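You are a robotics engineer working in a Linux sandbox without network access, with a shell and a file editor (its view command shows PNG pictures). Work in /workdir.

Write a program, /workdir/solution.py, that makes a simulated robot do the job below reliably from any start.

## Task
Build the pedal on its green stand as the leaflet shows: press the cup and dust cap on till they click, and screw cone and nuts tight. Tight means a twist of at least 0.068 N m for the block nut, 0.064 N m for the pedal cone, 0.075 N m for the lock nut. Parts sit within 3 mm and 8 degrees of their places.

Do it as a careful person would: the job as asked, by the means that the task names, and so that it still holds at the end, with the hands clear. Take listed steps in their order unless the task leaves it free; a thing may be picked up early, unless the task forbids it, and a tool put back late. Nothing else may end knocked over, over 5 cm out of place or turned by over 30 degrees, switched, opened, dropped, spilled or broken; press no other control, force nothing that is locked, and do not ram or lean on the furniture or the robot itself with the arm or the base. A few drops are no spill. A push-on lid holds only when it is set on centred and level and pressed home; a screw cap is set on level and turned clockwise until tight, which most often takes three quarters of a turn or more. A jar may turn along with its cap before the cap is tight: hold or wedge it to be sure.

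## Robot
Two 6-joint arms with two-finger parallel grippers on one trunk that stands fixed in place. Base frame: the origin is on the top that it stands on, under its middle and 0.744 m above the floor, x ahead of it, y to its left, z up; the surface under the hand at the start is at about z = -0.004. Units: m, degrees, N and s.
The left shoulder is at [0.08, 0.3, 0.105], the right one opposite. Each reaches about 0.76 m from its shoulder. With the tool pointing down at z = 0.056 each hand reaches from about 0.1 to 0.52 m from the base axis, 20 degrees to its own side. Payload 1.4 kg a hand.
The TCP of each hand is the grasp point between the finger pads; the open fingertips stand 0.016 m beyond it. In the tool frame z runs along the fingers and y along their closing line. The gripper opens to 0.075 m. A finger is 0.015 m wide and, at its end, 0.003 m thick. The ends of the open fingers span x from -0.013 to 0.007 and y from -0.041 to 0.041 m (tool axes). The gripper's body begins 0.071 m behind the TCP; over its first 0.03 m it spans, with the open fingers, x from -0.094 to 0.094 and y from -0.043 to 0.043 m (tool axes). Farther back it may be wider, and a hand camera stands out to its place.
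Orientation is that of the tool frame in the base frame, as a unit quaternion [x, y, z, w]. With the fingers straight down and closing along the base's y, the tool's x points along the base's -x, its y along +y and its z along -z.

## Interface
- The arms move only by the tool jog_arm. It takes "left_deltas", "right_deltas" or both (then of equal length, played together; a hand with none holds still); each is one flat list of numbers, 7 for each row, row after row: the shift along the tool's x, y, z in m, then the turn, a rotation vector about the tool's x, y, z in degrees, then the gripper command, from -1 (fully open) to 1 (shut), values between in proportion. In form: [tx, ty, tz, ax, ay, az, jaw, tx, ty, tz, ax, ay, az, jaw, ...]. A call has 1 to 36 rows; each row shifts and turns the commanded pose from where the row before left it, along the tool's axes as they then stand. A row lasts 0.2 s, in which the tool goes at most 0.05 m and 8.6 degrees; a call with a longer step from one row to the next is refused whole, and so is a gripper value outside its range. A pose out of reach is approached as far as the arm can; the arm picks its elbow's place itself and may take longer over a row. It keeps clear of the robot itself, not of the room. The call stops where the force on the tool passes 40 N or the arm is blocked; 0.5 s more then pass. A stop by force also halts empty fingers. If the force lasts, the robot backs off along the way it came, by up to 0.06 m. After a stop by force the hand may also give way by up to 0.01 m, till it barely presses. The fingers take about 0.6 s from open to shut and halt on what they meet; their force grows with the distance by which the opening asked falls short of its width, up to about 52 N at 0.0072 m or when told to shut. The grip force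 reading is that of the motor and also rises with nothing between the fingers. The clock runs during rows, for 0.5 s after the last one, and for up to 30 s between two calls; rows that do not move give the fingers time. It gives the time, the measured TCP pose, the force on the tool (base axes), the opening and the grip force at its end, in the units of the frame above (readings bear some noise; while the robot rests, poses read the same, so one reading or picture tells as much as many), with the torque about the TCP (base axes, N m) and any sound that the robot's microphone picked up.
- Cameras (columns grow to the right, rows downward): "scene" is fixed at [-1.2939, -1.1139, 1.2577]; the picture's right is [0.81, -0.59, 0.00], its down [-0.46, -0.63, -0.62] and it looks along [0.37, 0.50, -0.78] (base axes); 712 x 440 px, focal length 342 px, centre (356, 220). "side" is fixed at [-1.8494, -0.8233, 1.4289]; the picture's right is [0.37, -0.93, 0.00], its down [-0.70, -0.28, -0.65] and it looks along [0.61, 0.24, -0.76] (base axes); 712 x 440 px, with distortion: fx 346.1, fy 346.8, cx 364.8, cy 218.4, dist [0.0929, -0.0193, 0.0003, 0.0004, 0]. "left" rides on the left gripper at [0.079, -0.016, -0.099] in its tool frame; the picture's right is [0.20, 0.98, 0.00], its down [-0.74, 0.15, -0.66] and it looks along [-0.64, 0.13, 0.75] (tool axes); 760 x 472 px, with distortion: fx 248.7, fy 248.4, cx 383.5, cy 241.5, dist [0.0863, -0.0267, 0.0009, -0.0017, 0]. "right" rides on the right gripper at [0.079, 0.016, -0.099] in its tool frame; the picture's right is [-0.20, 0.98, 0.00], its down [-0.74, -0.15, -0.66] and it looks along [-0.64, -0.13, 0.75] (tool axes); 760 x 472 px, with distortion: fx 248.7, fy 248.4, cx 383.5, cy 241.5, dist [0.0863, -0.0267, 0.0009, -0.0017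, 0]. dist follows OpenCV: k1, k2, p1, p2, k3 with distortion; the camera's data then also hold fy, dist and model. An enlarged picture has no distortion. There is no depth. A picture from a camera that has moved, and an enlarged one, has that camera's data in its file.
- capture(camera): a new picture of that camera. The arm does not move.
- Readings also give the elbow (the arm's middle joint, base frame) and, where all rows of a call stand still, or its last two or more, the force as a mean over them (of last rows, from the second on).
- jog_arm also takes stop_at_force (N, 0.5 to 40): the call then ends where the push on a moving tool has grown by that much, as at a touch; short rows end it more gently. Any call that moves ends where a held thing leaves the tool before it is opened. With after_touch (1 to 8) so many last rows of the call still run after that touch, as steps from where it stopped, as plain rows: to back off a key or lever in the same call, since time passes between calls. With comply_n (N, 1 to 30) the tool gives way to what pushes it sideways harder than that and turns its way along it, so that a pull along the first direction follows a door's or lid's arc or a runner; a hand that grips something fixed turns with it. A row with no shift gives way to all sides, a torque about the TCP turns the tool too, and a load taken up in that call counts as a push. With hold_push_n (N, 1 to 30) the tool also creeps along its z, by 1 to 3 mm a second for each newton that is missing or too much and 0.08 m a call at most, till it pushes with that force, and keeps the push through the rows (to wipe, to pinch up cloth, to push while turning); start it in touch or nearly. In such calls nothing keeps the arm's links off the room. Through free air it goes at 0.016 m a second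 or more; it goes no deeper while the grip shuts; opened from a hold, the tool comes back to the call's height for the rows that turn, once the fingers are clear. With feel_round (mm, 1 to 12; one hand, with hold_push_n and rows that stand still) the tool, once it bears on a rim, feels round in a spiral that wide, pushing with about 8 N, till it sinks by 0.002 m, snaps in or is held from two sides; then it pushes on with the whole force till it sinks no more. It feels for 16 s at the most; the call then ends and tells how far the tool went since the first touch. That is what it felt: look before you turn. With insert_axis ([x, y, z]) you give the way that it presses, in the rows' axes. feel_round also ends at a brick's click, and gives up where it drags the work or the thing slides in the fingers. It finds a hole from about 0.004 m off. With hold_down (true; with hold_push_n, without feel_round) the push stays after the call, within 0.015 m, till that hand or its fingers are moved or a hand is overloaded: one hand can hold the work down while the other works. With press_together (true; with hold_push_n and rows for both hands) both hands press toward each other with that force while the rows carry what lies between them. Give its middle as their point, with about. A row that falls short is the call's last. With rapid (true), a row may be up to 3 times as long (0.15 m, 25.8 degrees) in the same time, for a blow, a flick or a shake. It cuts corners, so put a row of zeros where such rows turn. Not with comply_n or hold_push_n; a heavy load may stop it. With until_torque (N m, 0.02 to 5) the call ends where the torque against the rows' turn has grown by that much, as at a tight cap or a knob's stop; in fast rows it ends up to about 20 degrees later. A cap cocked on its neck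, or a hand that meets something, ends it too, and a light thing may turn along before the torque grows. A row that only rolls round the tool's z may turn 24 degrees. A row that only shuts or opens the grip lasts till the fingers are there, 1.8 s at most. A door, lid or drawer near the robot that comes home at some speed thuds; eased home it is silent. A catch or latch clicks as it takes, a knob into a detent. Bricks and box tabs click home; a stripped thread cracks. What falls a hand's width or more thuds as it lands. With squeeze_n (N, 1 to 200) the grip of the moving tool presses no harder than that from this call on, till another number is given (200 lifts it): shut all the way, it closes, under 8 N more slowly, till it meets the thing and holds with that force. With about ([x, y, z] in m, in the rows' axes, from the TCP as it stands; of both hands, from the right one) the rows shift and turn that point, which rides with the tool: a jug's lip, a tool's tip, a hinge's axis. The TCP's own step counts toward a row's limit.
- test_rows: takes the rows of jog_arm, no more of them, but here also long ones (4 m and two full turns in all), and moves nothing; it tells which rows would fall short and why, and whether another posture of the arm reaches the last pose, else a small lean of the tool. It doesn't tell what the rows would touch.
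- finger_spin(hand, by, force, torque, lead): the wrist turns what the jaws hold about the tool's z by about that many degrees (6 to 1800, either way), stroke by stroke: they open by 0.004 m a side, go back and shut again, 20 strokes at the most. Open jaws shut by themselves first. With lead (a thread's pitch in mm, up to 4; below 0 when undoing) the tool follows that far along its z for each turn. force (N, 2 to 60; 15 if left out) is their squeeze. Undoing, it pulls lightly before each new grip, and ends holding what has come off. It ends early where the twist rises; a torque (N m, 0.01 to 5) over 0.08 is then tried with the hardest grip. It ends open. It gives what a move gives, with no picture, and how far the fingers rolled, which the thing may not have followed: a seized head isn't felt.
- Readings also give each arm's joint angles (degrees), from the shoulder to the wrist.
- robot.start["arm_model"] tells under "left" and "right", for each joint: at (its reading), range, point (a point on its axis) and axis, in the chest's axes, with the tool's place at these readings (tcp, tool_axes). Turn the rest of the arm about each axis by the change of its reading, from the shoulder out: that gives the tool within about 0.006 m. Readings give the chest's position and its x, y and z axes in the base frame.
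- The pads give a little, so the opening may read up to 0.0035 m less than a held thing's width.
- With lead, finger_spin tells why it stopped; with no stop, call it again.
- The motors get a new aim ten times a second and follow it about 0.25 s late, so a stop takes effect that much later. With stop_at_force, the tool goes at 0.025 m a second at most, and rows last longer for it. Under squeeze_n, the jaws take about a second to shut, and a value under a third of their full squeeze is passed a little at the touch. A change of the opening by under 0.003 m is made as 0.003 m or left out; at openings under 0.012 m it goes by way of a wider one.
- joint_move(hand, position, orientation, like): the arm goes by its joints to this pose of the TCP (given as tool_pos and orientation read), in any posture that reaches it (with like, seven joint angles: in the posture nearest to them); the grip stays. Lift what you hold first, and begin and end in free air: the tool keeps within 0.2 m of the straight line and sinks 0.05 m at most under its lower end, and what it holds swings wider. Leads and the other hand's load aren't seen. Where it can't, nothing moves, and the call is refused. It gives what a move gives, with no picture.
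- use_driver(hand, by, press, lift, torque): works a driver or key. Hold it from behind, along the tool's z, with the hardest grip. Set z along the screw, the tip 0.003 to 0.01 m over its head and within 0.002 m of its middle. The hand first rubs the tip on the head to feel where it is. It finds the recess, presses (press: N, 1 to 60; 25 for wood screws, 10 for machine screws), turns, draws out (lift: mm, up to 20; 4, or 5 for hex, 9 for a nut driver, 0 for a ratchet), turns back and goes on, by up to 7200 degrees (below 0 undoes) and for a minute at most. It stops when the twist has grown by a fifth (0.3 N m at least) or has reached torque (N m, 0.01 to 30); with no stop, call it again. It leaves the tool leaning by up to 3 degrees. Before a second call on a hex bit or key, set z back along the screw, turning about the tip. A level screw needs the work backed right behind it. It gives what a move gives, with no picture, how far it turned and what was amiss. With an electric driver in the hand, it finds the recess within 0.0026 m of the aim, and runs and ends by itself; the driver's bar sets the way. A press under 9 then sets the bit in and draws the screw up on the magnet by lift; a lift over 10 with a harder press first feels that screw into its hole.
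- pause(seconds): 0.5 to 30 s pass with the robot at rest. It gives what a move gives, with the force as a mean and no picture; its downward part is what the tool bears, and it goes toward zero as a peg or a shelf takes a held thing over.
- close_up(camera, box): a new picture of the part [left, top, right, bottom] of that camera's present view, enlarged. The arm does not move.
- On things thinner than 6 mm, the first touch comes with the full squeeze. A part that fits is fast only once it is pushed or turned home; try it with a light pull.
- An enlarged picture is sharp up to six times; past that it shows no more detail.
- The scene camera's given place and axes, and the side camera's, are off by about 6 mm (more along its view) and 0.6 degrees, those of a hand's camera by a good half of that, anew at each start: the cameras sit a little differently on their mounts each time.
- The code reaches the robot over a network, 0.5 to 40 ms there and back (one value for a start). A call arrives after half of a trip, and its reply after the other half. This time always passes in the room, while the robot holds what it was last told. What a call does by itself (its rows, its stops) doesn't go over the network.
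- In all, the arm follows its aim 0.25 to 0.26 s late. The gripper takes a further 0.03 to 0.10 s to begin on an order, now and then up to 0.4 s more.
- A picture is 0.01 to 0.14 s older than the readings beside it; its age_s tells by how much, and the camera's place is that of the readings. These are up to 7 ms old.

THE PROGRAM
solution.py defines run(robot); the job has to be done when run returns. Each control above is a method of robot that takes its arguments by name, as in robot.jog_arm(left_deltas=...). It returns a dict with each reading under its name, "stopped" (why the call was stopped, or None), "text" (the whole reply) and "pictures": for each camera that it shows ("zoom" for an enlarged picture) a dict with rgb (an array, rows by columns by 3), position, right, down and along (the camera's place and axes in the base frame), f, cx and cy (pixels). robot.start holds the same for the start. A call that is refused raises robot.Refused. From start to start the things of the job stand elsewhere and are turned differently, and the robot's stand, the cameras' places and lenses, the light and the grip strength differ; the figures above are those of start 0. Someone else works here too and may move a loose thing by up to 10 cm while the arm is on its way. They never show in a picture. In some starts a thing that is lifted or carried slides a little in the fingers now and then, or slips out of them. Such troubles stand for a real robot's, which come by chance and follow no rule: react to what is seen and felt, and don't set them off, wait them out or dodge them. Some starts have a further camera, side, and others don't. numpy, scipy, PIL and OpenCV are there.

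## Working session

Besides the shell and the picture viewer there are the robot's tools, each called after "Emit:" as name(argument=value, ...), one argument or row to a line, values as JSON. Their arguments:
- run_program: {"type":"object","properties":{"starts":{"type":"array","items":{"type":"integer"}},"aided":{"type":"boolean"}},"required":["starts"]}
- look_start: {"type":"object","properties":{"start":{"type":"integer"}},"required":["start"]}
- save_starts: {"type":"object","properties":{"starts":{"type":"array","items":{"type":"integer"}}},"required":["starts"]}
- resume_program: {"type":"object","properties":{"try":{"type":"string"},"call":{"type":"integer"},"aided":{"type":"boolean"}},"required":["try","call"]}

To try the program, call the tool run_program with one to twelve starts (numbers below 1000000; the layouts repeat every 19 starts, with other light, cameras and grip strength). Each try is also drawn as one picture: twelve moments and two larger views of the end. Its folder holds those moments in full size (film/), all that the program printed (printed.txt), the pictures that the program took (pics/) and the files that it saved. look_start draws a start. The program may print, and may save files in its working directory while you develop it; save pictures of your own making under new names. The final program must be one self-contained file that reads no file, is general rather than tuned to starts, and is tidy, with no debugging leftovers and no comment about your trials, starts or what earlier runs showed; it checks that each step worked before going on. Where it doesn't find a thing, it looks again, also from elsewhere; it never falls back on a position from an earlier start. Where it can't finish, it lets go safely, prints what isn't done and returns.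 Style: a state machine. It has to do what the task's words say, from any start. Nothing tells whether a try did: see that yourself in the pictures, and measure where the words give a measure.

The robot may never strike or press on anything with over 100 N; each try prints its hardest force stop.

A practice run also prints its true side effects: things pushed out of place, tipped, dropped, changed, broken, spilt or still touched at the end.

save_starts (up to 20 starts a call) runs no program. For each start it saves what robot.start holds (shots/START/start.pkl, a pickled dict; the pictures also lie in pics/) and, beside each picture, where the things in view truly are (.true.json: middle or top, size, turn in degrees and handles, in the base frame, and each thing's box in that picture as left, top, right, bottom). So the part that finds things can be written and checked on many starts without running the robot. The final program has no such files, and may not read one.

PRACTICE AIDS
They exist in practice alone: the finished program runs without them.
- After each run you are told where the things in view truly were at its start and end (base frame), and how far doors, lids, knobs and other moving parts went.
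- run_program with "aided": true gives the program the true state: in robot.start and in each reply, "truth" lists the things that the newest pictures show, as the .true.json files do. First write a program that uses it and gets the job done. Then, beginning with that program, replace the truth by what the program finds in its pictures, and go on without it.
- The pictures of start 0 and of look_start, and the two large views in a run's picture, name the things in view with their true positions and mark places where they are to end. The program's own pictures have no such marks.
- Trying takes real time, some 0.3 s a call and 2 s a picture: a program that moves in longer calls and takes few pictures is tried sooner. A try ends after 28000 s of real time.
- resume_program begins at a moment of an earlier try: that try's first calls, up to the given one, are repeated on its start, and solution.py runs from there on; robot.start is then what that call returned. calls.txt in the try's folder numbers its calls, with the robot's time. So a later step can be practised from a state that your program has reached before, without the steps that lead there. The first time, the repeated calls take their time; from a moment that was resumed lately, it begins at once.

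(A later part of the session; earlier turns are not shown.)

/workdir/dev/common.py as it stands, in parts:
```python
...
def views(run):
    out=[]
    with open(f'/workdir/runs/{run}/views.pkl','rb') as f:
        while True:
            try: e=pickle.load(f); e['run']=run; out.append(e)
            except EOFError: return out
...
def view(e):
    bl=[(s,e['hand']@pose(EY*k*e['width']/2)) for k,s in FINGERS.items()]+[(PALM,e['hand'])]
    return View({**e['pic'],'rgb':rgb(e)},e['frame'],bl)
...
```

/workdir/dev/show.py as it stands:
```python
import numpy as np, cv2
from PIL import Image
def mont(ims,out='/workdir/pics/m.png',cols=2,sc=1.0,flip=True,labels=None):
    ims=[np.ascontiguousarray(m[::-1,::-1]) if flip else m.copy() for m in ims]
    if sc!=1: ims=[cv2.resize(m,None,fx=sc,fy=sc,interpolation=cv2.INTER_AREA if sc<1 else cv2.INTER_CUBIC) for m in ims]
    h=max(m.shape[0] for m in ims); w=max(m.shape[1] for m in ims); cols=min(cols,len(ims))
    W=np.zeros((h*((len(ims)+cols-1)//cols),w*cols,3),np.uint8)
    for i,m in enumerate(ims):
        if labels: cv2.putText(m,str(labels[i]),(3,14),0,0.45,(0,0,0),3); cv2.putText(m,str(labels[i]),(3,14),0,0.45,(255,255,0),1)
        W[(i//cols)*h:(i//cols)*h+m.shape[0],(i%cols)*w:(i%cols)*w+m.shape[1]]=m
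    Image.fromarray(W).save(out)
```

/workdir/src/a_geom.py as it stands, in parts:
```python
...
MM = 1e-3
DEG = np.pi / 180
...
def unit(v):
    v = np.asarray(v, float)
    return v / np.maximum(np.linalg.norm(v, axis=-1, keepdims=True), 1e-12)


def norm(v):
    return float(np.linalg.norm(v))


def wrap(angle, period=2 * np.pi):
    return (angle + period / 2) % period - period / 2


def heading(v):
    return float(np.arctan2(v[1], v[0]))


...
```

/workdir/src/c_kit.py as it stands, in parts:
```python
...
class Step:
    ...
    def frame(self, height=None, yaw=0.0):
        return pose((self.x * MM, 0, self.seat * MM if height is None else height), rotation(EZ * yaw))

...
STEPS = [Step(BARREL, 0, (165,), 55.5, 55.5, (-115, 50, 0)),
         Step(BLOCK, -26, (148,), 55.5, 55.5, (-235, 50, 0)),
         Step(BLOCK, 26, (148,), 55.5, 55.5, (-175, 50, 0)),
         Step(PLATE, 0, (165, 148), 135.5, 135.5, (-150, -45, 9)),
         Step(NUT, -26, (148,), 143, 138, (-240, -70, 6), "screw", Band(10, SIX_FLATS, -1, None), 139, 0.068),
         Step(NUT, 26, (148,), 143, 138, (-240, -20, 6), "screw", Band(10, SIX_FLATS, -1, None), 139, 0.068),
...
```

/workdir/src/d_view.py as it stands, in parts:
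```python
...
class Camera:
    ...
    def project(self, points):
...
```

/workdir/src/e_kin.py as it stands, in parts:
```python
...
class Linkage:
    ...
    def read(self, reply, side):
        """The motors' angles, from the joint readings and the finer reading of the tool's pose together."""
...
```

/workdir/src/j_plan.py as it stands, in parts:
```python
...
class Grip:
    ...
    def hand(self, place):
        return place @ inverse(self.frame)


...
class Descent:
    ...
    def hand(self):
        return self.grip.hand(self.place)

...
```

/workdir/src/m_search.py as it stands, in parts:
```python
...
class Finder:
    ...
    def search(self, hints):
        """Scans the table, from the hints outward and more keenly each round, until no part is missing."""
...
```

```bash
cd /workdir && cat src/h_cell.py; grep -n "def faces" -A8 src/f_arm.py; grep -n "def holds" -A8 src/f_arm.py; grep -n "def let_go" -A14 src/f_arm.py; grep -n "def set_opening" -A22 src/f_arm.py;  grep -n "def look" -A22 src/f_arm.py
```

```text
from g_find import *


# ---------------------------------------------------------------- the workplace

class Cell:
    """Both arms and all that they must keep clear of. Poses are in the board's frame, whose origin is under the stand."""
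    BERTH = 20 * MM
    STAND_POINTS = np.array([(0, 0, 165), (55, 40, 19), (55, -40, 19), (-55, 40, 19), (-55, -40, 19)]) * MM
    POSTURE_RANGE = (-25, -30, 40, 10, 45, -100), (100, 60, 140, 85, 135, 100)

    def __init__(self, robot):
        self.arms = [Arm(robot, "left"), Arm(robot, "right")]
        self.arms[0].twin, self.arms[1].twin = self.arms[::-1]
        self.board = HERE
        self.backdrop = []
        self.parts = [Part(step.kind) for step in STEPS]
        self.random = np.random.default_rng(0)
        self.postures = self.random.uniform(*self.POSTURE_RANGE, (12000, 6)) * DEG
        self.setbacks = 0
        self._hands = {}

    @property
    def floor(self):
        return [(TABLE, self.board), (BOARD, self.board)]

    @property
    def trunk_axes(self):
        return rotation(EZ * (heading(self.arms[0].foot - self.arms[1].foot) - np.pi / 2))

    @property
    def furniture(self):
        """The leaflet, the wall behind it, and the robot's pole, which stands between the arms' feet."""
        pole = np.mean([arm.foot - self.trunk_axes @ arm.told.points[0] for arm in self.arms], axis=0)
        return [*self.backdrop, (POLE, pose(pole, self.trunk_axes))]

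    @property
    def plinths(self):
        return [(PLINTH, pose(arm.foot, self.trunk_axes)) for arm in self.arms]

    def peg(self, step):
        return self.board @ pose(np.array(step.peg) * MM)

    def inward(self, points):
        """How far inside the board's rim the points lie."""
        return (BOARD_HALF - np.abs(apply(inverse(self.board), points)[..., :2])).min(axis=-1)

    def ground(self, part):
        """Raises a part that seems to have sunk into the board or the table."""
        corners = apply(part.frame, part.shape.corners)
        sunk = np.where(self.inward(corners) > 6 * MM, 0, TABLE_LEVEL) - corners[:, 2]
        part.frame = shifted(part.frame, max(0.0, sunk.max()) * EZ)

    def small_things(self, without=()):
        """The stand, the parts that no hand holds, and the bare pegs."""
        lying = [part for part in self.parts if part.frame is not None and part.holder is None]
        pegs = [pose(self.peg(step)[:3, 3] * (1, 1, 0)) for step in STEPS]
        return [(STAND, HERE), *((part.shape, part.frame) for part in lying if part not in without),
                *((PEG, peg) for peg in pegs if all(norm(part.frame[:2, 3] - peg[:2, 3]) > 12 * MM for part in lying))]

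    def things(self, without=()):
        return self.floor + self.furniture + self.small_things(without)

    def heard(self, *words):
        return any(word in sound for arm in self.arms for sound in arm.sounds for word in words)

    def hush(self):
        for arm in self.arms:
            arm.sounds.clear()

    def hands(self, arm):
        """The hand's pose in each of the sample postures."""
        if arm not in self._hands:
            self._hands[arm] = np.array([arm.real.forward(angles) for angles in self.postures])
        return self._hands[arm]

    def room(self, arm, angles, enough, also=()):
        """The room, up to enough, that an arm has to the known things, and over the height of any loose thing."""
        frame, links = arm.real.forward(angles), arm.link_bodies(angles)
        hand = arm.hand_bodies(frame, arm.width) + arm.load(frame)
        obstacles = [*self.things(), *arm.twin.bodies(), *also]
        half = clearance(links, obstacles, arm.told_gap(angles, arm.twin.angles, enough / 2))
        return np.array([clearance(hand, [*obstacles, links[0]], 2 * half), clearance(hand, [(CLUTTER, HERE)], enough)])

    def passable(self, arm, route):
        ends = [(angles, self.room(arm, angles, self.BERTH)) for angles in (route[0], route[-1])]
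        for angles in self.random.permutation(stepped(route, 15 * MM)):
            needed = np.min([room - 2 * MM + 0.06 * sweep(angles - at) for at, room in ends], axis=0)
            if (self.room(arm, angles, self.BERTH) < np.minimum(needed, self.BERTH)).any():
                return False
        return True

    def routes(self, arm, goal):
        """Ways through joint space from where the arm is to goal: the shorter ones first, or after a setback the higher."""
        def rising(angles, lift, share, scatter=0.0):
            lifted = angles - np.eye(6)[1] * lift * DEG
            return [angles, lifted, lifted + share * np.r_[0, (arm.HIGH - lifted)[1:]] + self.random.normal(0, scatter, 6)]

        shares = [(0, 0), (0.25, 0), (0, 0.25), (0.25, 0.25), (0.6, 0.25), (0.25, 0.6), (0.6, 0.6), (1, 1)]
        for (first, second), lift in itertools.product(shares[::-1] if self.setbacks % 2 else shares, (0, 6)):
            yield rising(arm.angles, lift, first) + rising(goal, lift, second)[::-1]
        for _ in range(200):
            out, back = (rising(end, self.random.uniform(0, 8), self.random.random(), 10 * DEG) for end in (arm.angles, goal))
            if all(arm.real.margin(angles) > arm.LIMIT_MARGIN for angles in (out[-1], back[-1])):
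                yield out + back[::-1]

    def go_to_any(self, arm, goals):
        """Takes the arm to the first of a few goals to which there is a free way, and tells whether there was one."""
        for goal in itertools.islice(goals, 6):
            for route in itertools.islice((route for route in self.routes(arm, goal) if self.passable(arm, route)), 5):
                path = stepped(route, 45 * MM)
                if arm.allows(path):
                    arm.take_bearings()
                    arm.slack = np.zeros(6)
                    arm.drive(path)
                    arm.take_bearings()
                    return True
        return False

    def travel(self, arm, goal):
        if not self.go_to_any(arm, [goal]):
            raise Setback(f"the {arm.side} arm has no free way")

    def make_room(self, descent, swing=0.0):
        """Parks the other arm out of the way of a descent, and of a swing of the hand to either side at its end."""
        hands = [turned(descent.hand, EZ * side * swing, descent.place[:3, 3]) for side in (-1, 1)]
        ends = [descent.arm.reach(hand, descent.below) for hand in hands]
        self.park(descent.arm.twin, [descent.above, descent.below, *(angles for angles in ends if angles is not None)])

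    def enter(self, descent):
        """Takes an arm to the start of a descent, and notes that as its way out."""
        arm = descent.arm
        self.travel(arm, descent.above)
        arm.way_out = descent.way, arm.hand[:3, 3]

    def viewpoints(self, arm, points, cost, blockers, berth=1.5 * BERTH, also=()):
        """Free postures from which the arm's camera sees the points, by the cost of the camera's offset from them."""
        cameras = self.hands(arm) @ arm.mount
        offsets = cameras[:, :3, 3] - np.mean(points, axis=0)
        x, y, z = np.einsum("ijk,ij->ki", cameras[:, :3, :3], -offsets)
        ahead = np.nonzero((np.abs(x) < 0.75 * z) & (y > -0.7 * z) & (y < 0.1 * z))[0]
        for angles in self.postures[ahead[np.argsort(cost(offsets[ahead], self.postures[ahead]))]]:
            if arm.camera(arm.real.forward(angles), blockers).sees(points, 15).all() \
                    and self.room(arm, angles, berth, also).min() >= berth:
                yield angles

    def look(self, arm, points=None, without=(), **options):
        """A picture in which all but the shapes and parts in without count as standing in the way."""
        blockers = [body for body in self.things(without) + self.plinths + arm.twin.bodies() if body[0] not in without]
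        return arm.look(points, blockers, **options)

    # getting to know the place

    def raise_arms(self):
        self._hands.clear()
        for arm in self.arms:
            arm.real = arm.told
            if arm.command([np.r_[np.clip(arm.angles[0], 0, arm.PARKED[0]), arm.HIGH[1:]]]):
                raise Setback(f"the {arm.side} arm cannot rise")
            arm.take_bearings()

    def glances(self, arm):
        """Pictures from high up, turning farther toward the middle each time."""
        for swing, roll in ((15, -45), (40, 0), (45, -40), (70, 0), (10, 0)):
            whim = self.random.uniform(-3, 3, 6) * (2, 1, 1, 0, 2, 3) * min(self.setbacks, 2)
            arm.drive([arm.HIGH + (whim + (swing, 0, 0, 0, 0, roll)) * DEG])
            yield arm.look()

    def find_board(self):
        """Sets the board's frame, with y toward the leaflet, and places both arms in it."""
        half_turn, board = pose(axes=rotation(EZ * np.pi)), None
        for arm in self.arms:
            seen = []
            for view in self.glances(arm):
                fit = find_stand(view)
                if fit.score > 0.48:
                    stand = fit_edges([view], [(STAND, HERE), (BOARD, HERE)], fit.frame, spread(20 * MM, 6 * DEG)).frame
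                    board = levelled(stand) if board is None else board
                    stand = stand if stand[:3, 0] @ board[:3, 0] > 0 else stand @ half_turn
                    seen.append((arm.angles, view.moved(inverse(stand))))
                if len(seen) == 2:
                    break
            if not seen:
                raise Setback(f"the {arm.side} camera does not find the stand")
            if arm is self.arms[0]:
                leaflet = find_leaflet([view for _, view in seen])
                if leaflet.score < 0.4:
                    raise Setback("the leaflet is not found")
                turn = HERE if leaflet.frame[1, 3] > 0 else half_turn
                board, seen = board @ turn, [(angles, view.moved(turn)) for angles, view in seen]
                self.backdrop = [(LEAFLET, turn @ leaflet.frame), (WALL, HERE)]
            arm.drawn, arm.sightings = arm.told.bent(np.zeros((7, 6)), inverse(board)), []
            for angles, view in seen:
                arm.learn(angles, view.frame, np.linalg.inv(spread(3 * MM, 0.4 * DEG)))
            arm.drive([arm.PARKED])

    def sight_stand(self, arm, reach):
        """A picture of the stand, which may show up to the angle reach off its place, and the stand's fit in it."""
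        built = [part for part in self.parts if part.step and part.kind in (BLOCK, PLATE)]
        view = self.look(arm, STAND.corners, [STAND, BOARD, TABLE, *built], border=reach * arm.lens["f"])
        guesses = [turned(HERE, unit(STAND.middle - view.eye) * roll, STAND.middle) for roll in np.linspace(-reach, reach, 5)]
        bodies = [(STAND, HERE), *((part.shape, part.frame) for part in built)]
        fit = best_fit(view, bodies, guesses, reach * view.focal[0], lambda f: spread(50 * MM, 20 * DEG))
        trace("  sight", view.n, arm.side, round(fit.score, 2), (difference(inverse(fit.frame) @ arm.hand, arm.hand) / np.repeat([MM, DEG], 3)).round(1))  # DEV
        return view, fit

    def follow_stand(self):
        """Looks whether the stand has moved on the board, and takes the frame of all poses along with it."""
        def cost(offsets, postures):
            known = np.min([np.linalg.norm(postures - angles, axis=1) for angles, _, _ in arm.sightings], axis=0)
            return 8 * np.abs(np.linalg.norm(offsets, axis=1) - 0.25) + known + 0.35 * np.linalg.norm(postures - arm.angles, axis=1)

        arm = min(self.arms, key=lambda arm: (arm.part is not None, norm(arm.hand[:2, 3])))
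        self.park(arm.twin)
        for attempt in range(3):
            postures = self.viewpoints(arm, self.STAND_POINTS, cost, self.furniture + arm.twin.bodies())
            if not self.go_to_any(arm, itertools.islice(postures, attempt, None)):
                return
            near = self.sight_stand(arm, 5 * DEG)[1]
            fit = near if near.score > 0.4 else find_stand(arm.look())
            moved = pose(apply(fit.frame, 0.1 * EZ) * (1, 1, 0), rotation(EZ * wrap(heading(fit.frame[:3, 0]), np.pi)))
            trace("  stand moved", fit.score, difference(moved, HERE) / np.repeat([MM, DEG], 3))  # DEV
            if fit.score > 0.4 and norm(difference(moved, HERE) / np.repeat([2.5 * MM, 0.7 * DEG], 3)) > 1:
                self.move_frame(inverse(moved))
            elif fit is near:
                return

    def move_frame(self, change):
        self.board, self.backdrop = change @ self.board, placed(self.backdrop, change)
        for part in self.parts:
            if part.frame is not None and not (part.step or part.holder):
                part.frame = change @ part.frame
        for arm in self.arms:
            arm.drawn = arm.drawn.bent(np.zeros((7, 6)), change)
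            arm.sightings = [(angles, change @ camera, covariance) for angles, camera, covariance in arm.sightings]
            arm.recalibrate()
        self._hands.clear()

    def calibrate(self, arm):
        """Views the stand from postures that differ as much as they can."""
        def cost(offsets, postures):
            novelty = np.min([np.linalg.norm(postures - angles, axis=1) for angles, _, _ in arm.sightings], axis=0)
            away = np.linalg.norm(postures - arm.angles, axis=1)
            return 8 * np.abs(np.linalg.norm(offsets, axis=1) - distance) - np.minimum(novelty, 1.2) + 0.35 * away

        for distance in np.r_[0.36, 0.33, 0.3, [0.25] * 8]:
            berth = self.BERTH * np.interp(len(arm.sightings), (2, 6), (3.5, 1.5))
            blockers = self.furniture + arm.twin.bodies()
            if self.go_to_any(arm, self.viewpoints(arm, self.STAND_POINTS, cost, blockers, berth)):
                view, fit = self.sight_stand(arm, np.interp(len(arm.sightings), (2, 6), (7, 3)) * DEG)
                if fit.score > 0.48:
                    arm.learn(arm.angles, inverse(fit.frame) @ view.frame, lever(-view.eye).T @ fit.info @ lever(-view.eye))
        mount = find_mount(arm)
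        if len(arm.sightings) < 9 or mount is None:
            raise Setback(f"the {arm.side} arm's camera has not seen enough")
        arm.mount = mount
        arm.recalibrate()
        del self._hands[arm]

    def park(self, arm, twin_postures=()):
        """Puts an arm up, and swings it aside if the other arm needs the room, now or in one of its postures to come."""
        worker = [body for angles in (arm.twin.angles, *twin_postures) for body in arm.twin.bodies(angles)]
        goals = [np.r_[swing * DEG, arm.PARKED[1:]] for swing in (0, -25, -50, 45, 70)]
        goals = [arm.PARKED, *(goal for goal in goals if clearance(arm.bodies(goal), self.furniture, 50 * MM) >= 50 * MM)]
        goals.sort(key=lambda goal: -clearance(arm.bodies(goal), worker, 80 * MM))
        if sweep(arm.angles - goals[0]) > 50 * MM and not self.go_to_any(arm, goals):
            raise Setback(f"the {arm.side} arm has no free way")
254:    def faces(self, points):
255-        camera = self.camera()
256-        return camera.inside(camera.project(points)).any() and norm(points.mean(axis=0) - camera.eye) < 0.33
257-
258-    def _picture(self, points, border):
259-        if points is None:
260-            return self.robot.capture(camera=self.side)["pictures"][self.side]
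261-        camera = self.camera()
262-        pixels = np.clip(camera.project(points), 0, camera.size)
245:    def holds(self, width):
246-        return -4 * MM < self.width - width < 0.16 * width + 0.5 * MM
247-
248-    # seeing
249-
250-    def camera(self, hand=None, blockers=()):
251-        hand = self.hand if hand is None else hand
252-        return Camera(self.lens, hand @ self.mount, [*self.hand_bodies(hand, self.width)[:3], *blockers])
253-
215:    def let_go(self, opening):
216-        """Eases the joints, so that the hand does not spring aside, and opens the fingers."""
217-        eased = self.leading([self.angles])[0][0]
218-        self.command([eased] * 3, [self.opening, opening, opening])
219-
220-    def back_out(self):
221-        """Leaves a tight place along the straight way by which the hand came in."""
222-        if self.way_out:
223-            way, end = self.way_out
224-            lengths = np.arange((end - self.hand[:3, 3]) @ way, 0, -4 * MM)
225-            path = next(filter(None, (self.line(self.hand, shifted(self.hand, length * way), self.angles, 8 * MM)
226-                                      for length in lengths)), None)
227-            if path:
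228-                self.drive(path, free=False)
229-            self.way_out = None
241:    def set_opening(self, opening, **options):
242-        if opening != self.opening or options:
243-            self.command([self.aim] * 2, [opening] * 2, **options)
244-
245-    def holds(self, width):
246-        return -4 * MM < self.width - width < 0.16 * width + 0.5 * MM
247-
248-    # seeing
249-
250-    def camera(self, hand=None, blockers=()):
251-        hand = self.hand if hand is None else hand
252-        return Camera(self.lens, hand @ self.mount, [*self.hand_bodies(hand, self.width)[:3], *blockers])
253-
254-    def faces(self, points):
255-        camera = self.camera()
256-        return camera.inside(camera.project(points)).any() and norm(points.mean(axis=0) - camera.eye) < 0.33
257-
258-    def _picture(self, points, border):
259-        if points is None:
260-            return self.robot.capture(camera=self.side)["pictures"][self.side]
261-        camera = self.camera()
262-        pixels = np.clip(camera.project(points), 0, camera.size)
263-        low, high = pixels.min(axis=0), pixels.max(axis=0)
268:    def look(self, points=None, blockers=(), border=12):
269-        """A picture with the arm at rest, enlarged around the points if any are given."""
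270-        for _ in range(3):
271-            picture = self._picture(points, border)
272-            if norm(apply(self.told.forward(self.angles), self.told_eye) - picture["position"]) < 0.6 * MM:
273-                break
274-            trace("   crept", (apply(self.told.forward(self.angles), self.told_eye) - picture["position"]) / MM)  # DEV
275-            self.rest()
276-        camera = self.camera(blockers=blockers)
277-        return View(picture, camera.frame, camera.blockers)
```

```bash
cd /workdir/dev && ls -t | head -12; ls ../runs | tail -14; cat t9.py | head -60; cat dr.py
```

```text
dr.py
fx
why2.py
why.py
plans.py
camv.py
far.py
tq.py
fv2.py
q7.py
q6.py
q5.py
031_start198
031_start199
031_start200
031_start201
031_start204
sim11
sim14
sim15
sim18
sim2
sim5
sim6
sim66
sim8
"""t9.py RUN..: Finder.identify on the recorded patch close-ups of the first FIND, against the saved layout"""
from common import *
import fake,m_search,re,io
from replay import load
for run in sys.argv[1:]:
    s=int(run.split('start')[1])%19; V={e['n']:e for e in views(run)}; c=load(run).cell
    T=[(st.kind,apply(f,st.kind.shape.middle),f[2,2]) for st,f in zip(STEPS,fake.layout(s)[2])]
    N=[]
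    for l in open(f'/workdir/runs/{run}/log.txt'):
        if '== PICK' in l: break
        m=re.match(r'  patch (\d+)',l)
        if m: N.append(int(m[1]))
    F=Finder(c); done=0
    for w_n in sorted({max(k for k in V if k<n and V[k]['pic']['f']<270) for n in N})[:7]:
        e=V[w_n]; arm=c.arms[e['side']=='right']; w=view(e); base=[(STAND,HERE)]+c.furniture
        w.blockers+=base+[(st.kind.shape,f) for st,(nm,f,h) in zip(STEPS,V[min(n for n in N if n>w_n)]['parts']) if f is not None]
        same=[V[n] for n in N if norm(V[n]['frame'][:3,3]-e['frame'][:3,3])<.002]
        for patch,whole in F.patches(arm,w,4.3):
            g=on_level(w,np.argwhere(patch)[:,::-1],8*MM); spot=g.mean(0)
            if norm(np.ptp(g,axis=0))>.22 or norm(spot-w.eye)>.38: continue
            near=min(T,key=lambda t:norm(w.project(t[1])-w.project(spot))); true=near[0].name[:7]+'%d'%(np.arccos(np.clip(near[2],-1,1))/DEG) if norm(w.project(near[1])-w.project(spot))<(45 if near[0] is BARREL else 25 if near[0] is BLOCK else 16) else '-'
            if not whole:
                if true[0]=='t': print(run,w_n,true,'not whole')
                continue
            Z=[x for x in same if Camera({**x['pic'],'rgb':w.rgb},x['frame']).sees(g,15).all()]
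            if not Z: continue
            x=max(Z,key=lambda x:x['pic']['f']); v=view(x); v.blockers+=base; F.told=[]
            r=F.identify(arm,w,patch,v,spot); R=sorted(F.told)[::-1]
            if true!='-' or r and r[0].sureness>1.05: print(s,x['n'],'f%d'%x['pic']['f'],true,'|',R[0][1] if R else '',R[1][1].split('(')[0] if len(R)>1 else '', ((apply(r[0].frame,r[0].kind.shape.middle)-near[1])/MM).round() if r and true!='-' else '',flush=True)
"""dr.py GLOB..: per PUT_ON: drift of the in-hand estimate along the holder's sight, watcher's scores, entering looks"""
import re,glob,sys,numpy as np,collections
T=collections.defaultdict(list)
for g in sys.argv[1:]:
  for f in sorted(glob.glob('/workdir/runs/'+g+'/log.txt')):
    run=f.split('start')[1].split('/')[0]
    for m in re.finditer(r'== PUT_ON ([a-z ]+)\n(.*?)(?=\n\[)',open(f).read(),re.S):
        k,b=m.groups(); H=re.findall(r'(?:in hand|hold \w+ [\d.]+) \[([^\]]*)\]',b)
        if len(H)<3: continue
        H=np.array([h.split() for h in H],float); side=re.search(r'part +\d+ (\w+)',b).group(1)
        s=np.array([-76,16*(1 if side=='left' else -1),110.]); s/=np.linalg.norm(s)
        pre=b.split('entering')[0]
        w=[float(x) for sd,x in re.findall(r'part +\d+ (\w+) ([\d.]+)',pre) if sd!=side]; p=[float(x) for sd,x in re.findall(r'pedal +\d+ (\w+) ([\d.]+)',pre) if sd!=side]
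        T[k].append('%s:%+.1f w%02d p%02d e%d'%(run,(H[-1]-H[0])@s,100*np.median(w or [0]),100*np.median(p or [0]),b.count('entering')))
for k,v in T.items(): print(k,' | '.join(v),'\n')
```

```bash
cd /workdir/dev && python3 dr.py '031*'; cat common.py | head -50; ls -t /tmp/*.py | head -3
```

```text
barrel 190:-0.0 w69 p71 e1 | 191:-0.6 w87 p65 e1 | 192:-0.4 w77 p83 e2 | 194:-0.2 w77 p66 e1 | 195:+0.2 w84 p71 e1 | 196:-0.3 w71 p70 e2 | 197:-1.0 w79 p76 e1 | 198:-0.2 w89 p77 e1 | 199:+0.4 w85 p81 e1 | 200:-1.5 w57 p61 e1 | 201:-0.8 w78 p64 e1 | 204:-0.8 w84 p73 e1 

tread block 190:+2.3 w85 p58 e3 | 190:+2.8 w84 p56 e2 | 191:+5.1 w94 p82 e15 | 191:+5.0 w90 p74 e1 | 191:+0.5 w88 p64 e2 | 192:+0.0 w92 p72 e1 | 192:+0.3 w84 p69 e2 | 194:-1.5 w91 p71 e2 | 194:+0.5 w90 p65 e2 | 195:-0.3 w96 p71 e2 | 195:+5.3 w86 p70 e1 | 195:-4.3 w94 p70 e1 | 196:+1.0 w81 p67 e1 | 196:+2.0 w85 p69 e2 | 197:-0.5 w87 p77 e1 | 197:+1.3 w90 p66 e2 | 198:+1.4 w93 p75 e1 | 198:+1.2 w81 p84 e1 | 199:-3.4 w92 p72 e1 | 199:+1.1 w92 p67 e1 | 200:+4.9 w81 p64 e1 | 200:+1.1 w72 p54 e1 | 201:+0.4 w93 p77 e1 | 201:+3.6 w92 p77 e1 

end plate 190:-0.8 w80 p68 e2 | 191:-0.1 w73 p49 e4 | 192:+0.5 w80 p69 e3 | 194:+0.1 w64 p60 e4 | 195:-0.6 w79 p70 e3 | 196:+0.0 w67 p63 e3 | 197:+0.4 w75 p48 e6 | 198:-0.8 w74 p63 e2 | 199:-0.4 w70 p56 e3 | 200:-0.0 w68 p54 e3 | 201:-0.4 w75 p69 e4 

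block nut 190:+0.4 w76 p48 e3 | 190:-0.4 w75 p47 e1 | 191:-0.2 w64 p60 e1 | 191:-0.8 w62 p60 e2 | 192:-0.3 w00 p56 e1 | 192:-0.4 w63 p53 e1 | 194:+0.1 w61 p54 e1 | 194:-0.8 w70 p60 e2 | 195:-1.1 w77 p57 e2 | 195:-0.3 w73 p53 e1 | 196:+0.3 w74 p51 e2 | 196:-0.3 w79 p43 e1 | 197:-0.0 w59 p57 e3 | 197:+0.0 w60 p59 e2 | 198:-0.1 w43 p62 e2 | 198:-0.0 w65 p64 e2 | 199:+0.1 w64 p58 e3 | 199:-0.3 w65 p65 e4 | 200:+0.6 w49 p51 e1 | 200:-0.9 w72 p53 e1 | 201:-0.0 w63 p52 e2 | 201:+0.2 w58 p65 e1 

cup 190:+0.3 w56 p70 e1 | 191:+1.3 w69 p72 e1 | 192:+1.3 w53 p64 e1 | 194:-1.9 w45 p60 e2 | 195:-0.7 w56 p77 e1 | 196:-0.1 w43 p51 e1 | 197:-3.4 w56 p65 e1 | 198:-1.7 w59 p62 e2 | 199:-0.9 w57 p63 e1 | 200:-0.6 w59 p64 e1 | 201:-0.9 w59 p60 e2 

ball cage 190:+0.2 w42 p53 e1 | 191:-0.7 w35 p45 e1 | 192:+0.8 w37 p52 e2 | 194:-1.9 w39 p51 e1 | 195:+0.8 w44 p52 e1 | 196:+1.3 w30 p47 e1 | 197:+1.6 w33 p50 e1 | 198:+0.1 w43 p53 e1 | 199:-0.2 w51 p55 e1 | 200:+0.9 w38 p40 e2 | 201:-0.8 w41 p45 e1 

cone 190:+0.9 w68 p43 e1 | 191:+0.9 w61 p49 e2 | 192:+2.3 w77 p54 e2 | 194:+0.4 w56 p48 e2 | 195:+0.4 w68 p50 e2 | 196:+1.3 w69 p55 e1 | 197:+1.2 w78 p52 e2 | 198:+0.7 w75 p51 e1 | 199:+1.3 w65 p55 e1 | 200:+1.3 w52 p45 e1 | 201:-0.1 w62 p47 e1 

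washer 190:+1.1 w50 p44 e1 | 191:+0.2 w39 p50 e1 | 192:+0.6 w60 p52 e1 | 194:-0.4 w37 p50 e2 | 195:+0.4 w33 p44 e3 | 196:+1.9 w37 p54 e1 | 197:+0.4 w64 p56 e1 | 198:-1.0 w66 p51 e1 | 199:+0.4 w56 p53 e3 | 200:-4.9 w26 p34 e15 | 200:-2.2 w24 p37 e6 | 201:+0.9 w46 p45 e2 

lock nut 190:+0.1 w68 p44 e1 | 191:+0.1 w68 p47 e1 | 192:-0.1 w69 p47 e1 | 194:+0.2 w63 p48 e1 | 195:-2.2 w68 p48 e1 | 196:+0.1 w63 p56 e1 | 197:-0.3 w57 p49 e1 | 198:-0.4 w63 p53 e1 | 199:-0.2 w76 p60 e1 | 200:+1.0 w55 p41 e1 | 201:-0.9 w64 p45 e1 

dust cap 190:-0.5 w80 p65 e2 | 191:-1.6 w74 p53 e3 | 192:-1.8 w76 p56 e3 | 194:-2.1 w66 p51 e3 | 195:-2.2 w77 p51 e3 | 196:-1.6 w73 p51 e3 | 197:-2.0 w73 p47 e2 | 198:-0.5 w70 p52 e7 | 199:-2.7 w82 p53 e4 | 200:-1.7 w59 p40 e2 | 201:-2.2 w80 p52 e3 

import sys,pickle,time; sys.path.insert(0,'/workdir/src')
import glob,os; exec("from %s import *"%os.path.basename(sorted(glob.glob("/workdir/src/[a-z]_*.py"))[-1])[:-3])
from show import mont
np.set_printoptions(precision=2,suppress=True,linewidth=170)
def camframe(p):
    R=Rotation.from_matrix(np.c_[p['right'],p['down'],p['along']]).as_matrix(); return pose(p['position'],R)
def draw(view,bodies,im=None,col=(255,0,0),sc=1):
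    im=(view.rgb.copy() if sc==1 else cv2.resize(view.rgb,None,fx=sc,fy=sc,interpolation=cv2.INTER_CUBIC)) if im is None else im
    p,t=view.outline(bodies)
    if len(p):
        for u,v in (view.project(p)+0.5)*sc-0.5: cv2.circle(im,(int(round(u*16)),int(round(v*16))),14,col,-1,cv2.LINE_AA,4)
    return im
def truthpose(t):
    return pose([*t['centre'][:2],t['foot_top_z'][0]],rotation(EZ*t['yaw']*DEG))
def views(run):
    out=[]
    with open(f'/workdir/runs/{run}/views.pkl','rb') as f:
        while True:
            try: e=pickle.load(f); e['run']=run; out.append(e)
            except EOFError: return out
_PICS={}
def rgb(e):
    f='/workdir/runs/%s/v%04d.png'%(e['run'],e['n'])
    if not os.path.exists(f):
        if e['run'] not in _PICS: _PICS[e['run']]=sorted((x for x in glob.glob('/workdir/runs/%s/pics/*g'%e['run']) if not os.path.basename(x).startswith('000_')),key=lambda x:int(os.path.basename(x).split('.')[0].split('_')[0]))
        f=_PICS[e['run']][e['n']]
    return np.ascontiguousarray(cv2.imread(f)[:,:,::-1])
def view(e):
    bl=[(s,e['hand']@pose(EY*k*e['width']/2)) for k,s in FINGERS.items()]+[(PALM,e['hand'])]
    return View({**e['pic'],'rgb':rgb(e)},e['frame'],bl)
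def crop(im,c,r,size=240):
    M=np.array([[size/2/r,0,size/2-c[0]*size/2/r],[0,size/2/r,size/2-c[1]*size/2/r]]); return cv2.warpAffine(im,M,(size,size),flags=cv2.INTER_CUBIC)
/tmp/q.py
/tmp/e1.py
/tmp/e.py
```

```bash
cd /workdir/dev && cat /tmp/q.py; cat rec.py | head -70
```

```text
from common import *
import re,glob
ims=[]
for f in sorted(glob.glob('/workdir/runs/031*/log.txt')+glob.glob('/workdir/runs/028*/log.txt')):
    run=f.split('/')[-2]; t=open(f).read(); V=None; out=[]
    for name in ('washer','cone'):
      for m in re.finditer(r'== CHECK washer\n(.*?)(?=\n\[)' if name=='washer' else r'== FIX cone\n(.*?)(?=\n\[)',t,re.S):
        V=V or {e['n']:e for e in views(run)}
        L=re.findall(r'part +(\d+) (\w+) ([\d.]+)',m.group(1))
        for n,s,sc in (L if name=='washer' else L[-1:]):
            e=V[int(n)]; v=view(e); F=pose((0,0,.1546))
            ring=np.array([level(a) for a in np.arange(24)*np.pi/12])
            pts=apply(F,np.vstack([6.2*ring+1.45*EZ,8.1*ring+.75*EZ])*MM); pts=pts[~hidden(pts,v.eye,[(STAND,HERE),(WASHER.shape,F)],0)]
            tone=v.sample(v.tone,v.project(pts)[None])[0]
            out.append('%s%s:%s w%.2f/%.2f'%(name[0],s[0],sc[1:],*np.percentile(tone[:,1],[50,80])))
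            if name=='washer' and '031' in run:
                c=v.project(F[:3,3])[0]; k=60/(v.focal[0]*.014/norm(F[:3,3]-v.eye))
                ims.append(cv2.warpAffine(v.rgb,np.array([[-k,0,60+k*c[0]],[0,-k,60+k*c[1]]]),(120,120)))
    print(run[-3:],' '.join(out))
while len(ims)%10: ims.append(0*ims[0])
cv2.imwrite('/workdir/pics/m.png',np.vstack([np.hstack(ims[i:i+10]) for i in range(0,len(ims),10)])[:,:,::-1])
import pickle,time,os,traceback
np.set_printoptions(precision=2,suppress=True,linewidth=170)
JOB=[None]; COUNT=[0]
class Stop(BaseException): pass
def _wrap():
    look=Arm.look
    def logged(self,points=None,*a,**k):
        v=look(self,points,*a,**k); c=JOB[0].cell; v.n=self.robot.pics-1
        e=dict(n=v.n,side=self.side,frame=v.frame,hand=self.hand,width=self.width,angles=self.angles,clock=self.reply['clock'],pic=dict(f=v.focal[0],fy=v.focal[1],cx=v.centre[0]+.5,cy=v.centre[1]+.5,dist=v.dist),truth=self.robot.truth,call=self.robot.calls,arms=[(a.hand,a.width,a.mount,a.real.chain(a.angles)[1]) for a in c.arms],parts=[(p.kind.name,None if p.frame is None else p.place,bool(p.holder)) for p in c.parts])
        with open('views.pkl','ab') as f: pickle.dump(e,f)
        return v
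    Arm.look=logged
_wrap()
class Spy:
    def __init__(s,robot): s.r=robot; s.start=robot.start; s.Refused=robot.Refused; s.truth=robot.start.get('truth'); s.calls=s.pics=0; s.clock=0; s.t0=time.time()
    def __getattr__(s,n):
        def call(**k):
            if time.time()-s.t0>globals().get('WALL_LIMIT',9000) or s.clock>globals().get('SIM_LIMIT',1e9): raise Stop
            r=getattr(s.r,n)(**k); s.calls+=1; s.pics+=n in('capture','close_up'); s.clock=r.get('clock',s.clock)
            if r.get('pictures'): s.truth=r.get('truth')
            odd={k:v for k,v in r.items() if k in('heard','stopped') and v}
            if odd: trace('  !!',s.calls,n,odd)
            return r
        return call
def note(*a): r=JOB[0].cell.arms[0].robot; trace('[%d %.0fs %.0fw %.0fc p%d]'%(r.calls,r.clock,time.time()-r.t0,time.process_time(),r.pics),*a)
def watch(job,state,trouble=None):
    if trouble is not None:
        note('SETBACK',state.name,repr(trouble))
        if not isinstance(trouble,Setback): trace(traceback.format_exc())
    else:
        if state is State.DECIDE: checkpoint(job)
        note('==',state.name,job.steps[0].kind.name if job.steps else '')
class _P(pickle.Pickler):
    def persistent_id(s,o):
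        if isinstance(o,Spy): return 'robot'
        if isinstance(o,Step): return 'STEPS[%d]'%STEPS.index(o)
        if isinstance(o,Band): return repr(o)
        if isinstance(o,State): return 'State.'+o.name
        if isinstance(o,(Shape,Kind)):
            for k,v in globals().items():
                if v is o and k.isupper(): return k
        if isinstance(o,type) and globals().get(o.__name__) is o and o.__module__==Arm.__module__: return o.__name__
def checkpoint(job):
    c=job.cell; keep=c._hands,c.postures,job.planner.postures; c._hands={}; c.postures=job.planner.postures=None
    for a in c.arms: a.reply={k:v for k,v in a.reply.items() if k not in('pictures','truth')}; a.lens={**a.lens,'rgb':np.zeros((472,760,0))}
    with open('ck%d.pkl'%c.arms[0].robot.calls,'wb') as f: _P(f).dump(job)
    c._hands,c.postures,job.planner.postures=keep
def unpack(data,robot):
    import io
    class U(pickle.Unpickler):
        def persistent_load(s,k): return robot if k=='robot' else eval(k)
    job=U(io.BytesIO(data)).load(); r=np.random.default_rng(0)
    job.cell.postures=r.uniform(*Cell.POSTURE_RANGE,(12000,6))*DEG; job.planner.postures=r.uniform(*Planner.MEETING_RANGE,(15000,6))*DEG
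    for a in job.cell.arms: a.__dict__.setdefault('remainder',np.zeros(6))
    job.planner.__dict__.setdefault('daring',False); job.handler.gauge.__dict__.setdefault('firm',False)
    return job
def tweak(job,robot): pass
def run(robot):
    import base64,zlib
    robot=Spy(robot)
    if 'CK' in globals(): job=unpack(zlib.decompress(base64.b64decode(CK)),robot); job.first=State.DECIDE; robot.calls=CKCALL
    else: job=Job(robot)
    JOB[0]=job; job.troubles=Exception; tweak(job,robot)
    try: job.run()
    except Stop: note('TIME UP'); print('dev limit at',job.steps[0].kind.name)
    note('END')
```

```bash
cd /workdir/dev && cat > wq.py <<'E'
from common import *
import re,glob
ims=[]
for f in sorted(glob.glob('/workdir/runs/%s/log.txt'%sys.argv[1])):
    run=f.split('/')[-2]; t=open(f).read(); name=sys.argv[2]; K={k.kind.name:k.kind for k in STEPS}[name]
    m=re.search(r'== PUT_ON %s\n((?:(?!\n\[).)*?entering)'%name,t,re.S)
    if not m: continue
    V={e['n']:e for e in views(run)}; b=m.group(1); side=re.search(r'part +\d+ (\w+)',b).group(1)
    n,sd,sc,cnt=[x for x in re.findall(r'part +(\d+) (\w+) ([\d.]+)/(\d+)',b) if x[1]!=side][-1]
    e=V[int(n)]; v=view(e); F=[p[1] for p in e['parts'] if p[2]][0]; hand,w,mount,_=e['arms'][side=='right']
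    off=v.eye-F[:3,3]; s=(hand@mount)[:3,3]-F[:3,3]
    print(run[-3:],side,sc,cnt,'dist %.0f elev %.0f az-from-holdercam %.0f az-from-handx %.0f lean %.0f f %.0f'%(norm(off)/MM,np.arcsin(unit(off)[2])/DEG,wrap(heading(off)-heading(s))/DEG,wrap(heading(off)-heading(hand[:3,0]))/DEG,np.arccos(-hand[2,2])/DEG,v.focal[0]))
    c=v.project(F[:3,3])[0]; k=110/(v.focal[0]*.02/norm(off)); sg=-1 if v.frame[2,1]>0 else 1
    im=cv2.warpAffine(v.rgb,np.array([[sg*k,0,110-sg*k*c[0]],[0,sg*k,110-sg*k*c[1]]]),(220,220)); cv2.putText(im,run[-3:]+' '+sc,(2,14),0,.5,(255,0,0)); ims.append(im)
while len(ims)%6: ims.append(0*ims[0])
cv2.imwrite('/workdir/pics/m.png',np.vstack([np.hstack(ims[i:i+6]) for i in range(0,len(ims),6)])[:,:,::-1])
E
PYTHONPATH=.:$PYTHONPATH python3 wq.py '031*' washer
```

```text
190 left 0.53 78 dist 169 elev 19 az-from-holdercam 49 az-from-handx 57 lean 35 f 1411
191 left 0.43 69 dist 206 elev 8 az-from-holdercam 59 az-from-handx 64 lean 34 f 946
192 left 0.61 80 dist 207 elev 23 az-from-holdercam 54 az-from-handx 61 lean 35 f 1497
194 left 0.38 46 dist 209 elev 9 az-from-holdercam 115 az-from-handx 122 lean 35 f 973
195 left 0.33 72 dist 242 elev 6 az-from-holdercam 64 az-from-handx 72 lean 35 f 1236
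196 right 0.00 1 dist 227 elev 22 az-from-holdercam -63 az-from-handx -72 lean 34 f 1369
197 right 0.54 44 dist 286 elev 19 az-from-holdercam -69 az-from-handx -74 lean 35 f 1386
198 left 0.70 38 dist 198 elev 21 az-from-holdercam 115 az-from-handx 122 lean 35 f 1185
199 left 0.57 80 dist 197 elev 16 az-from-holdercam 48 az-from-handx 55 lean 36 f 1006
200 left 0.23 90 dist 219 elev 7 az-from-holdercam 64 az-from-handx 69 lean 35 f 1094
201 left 0.46 136 dist 220 elev 9 az-from-holdercam 76 az-from-handx 87 lean 34 f 1466
```

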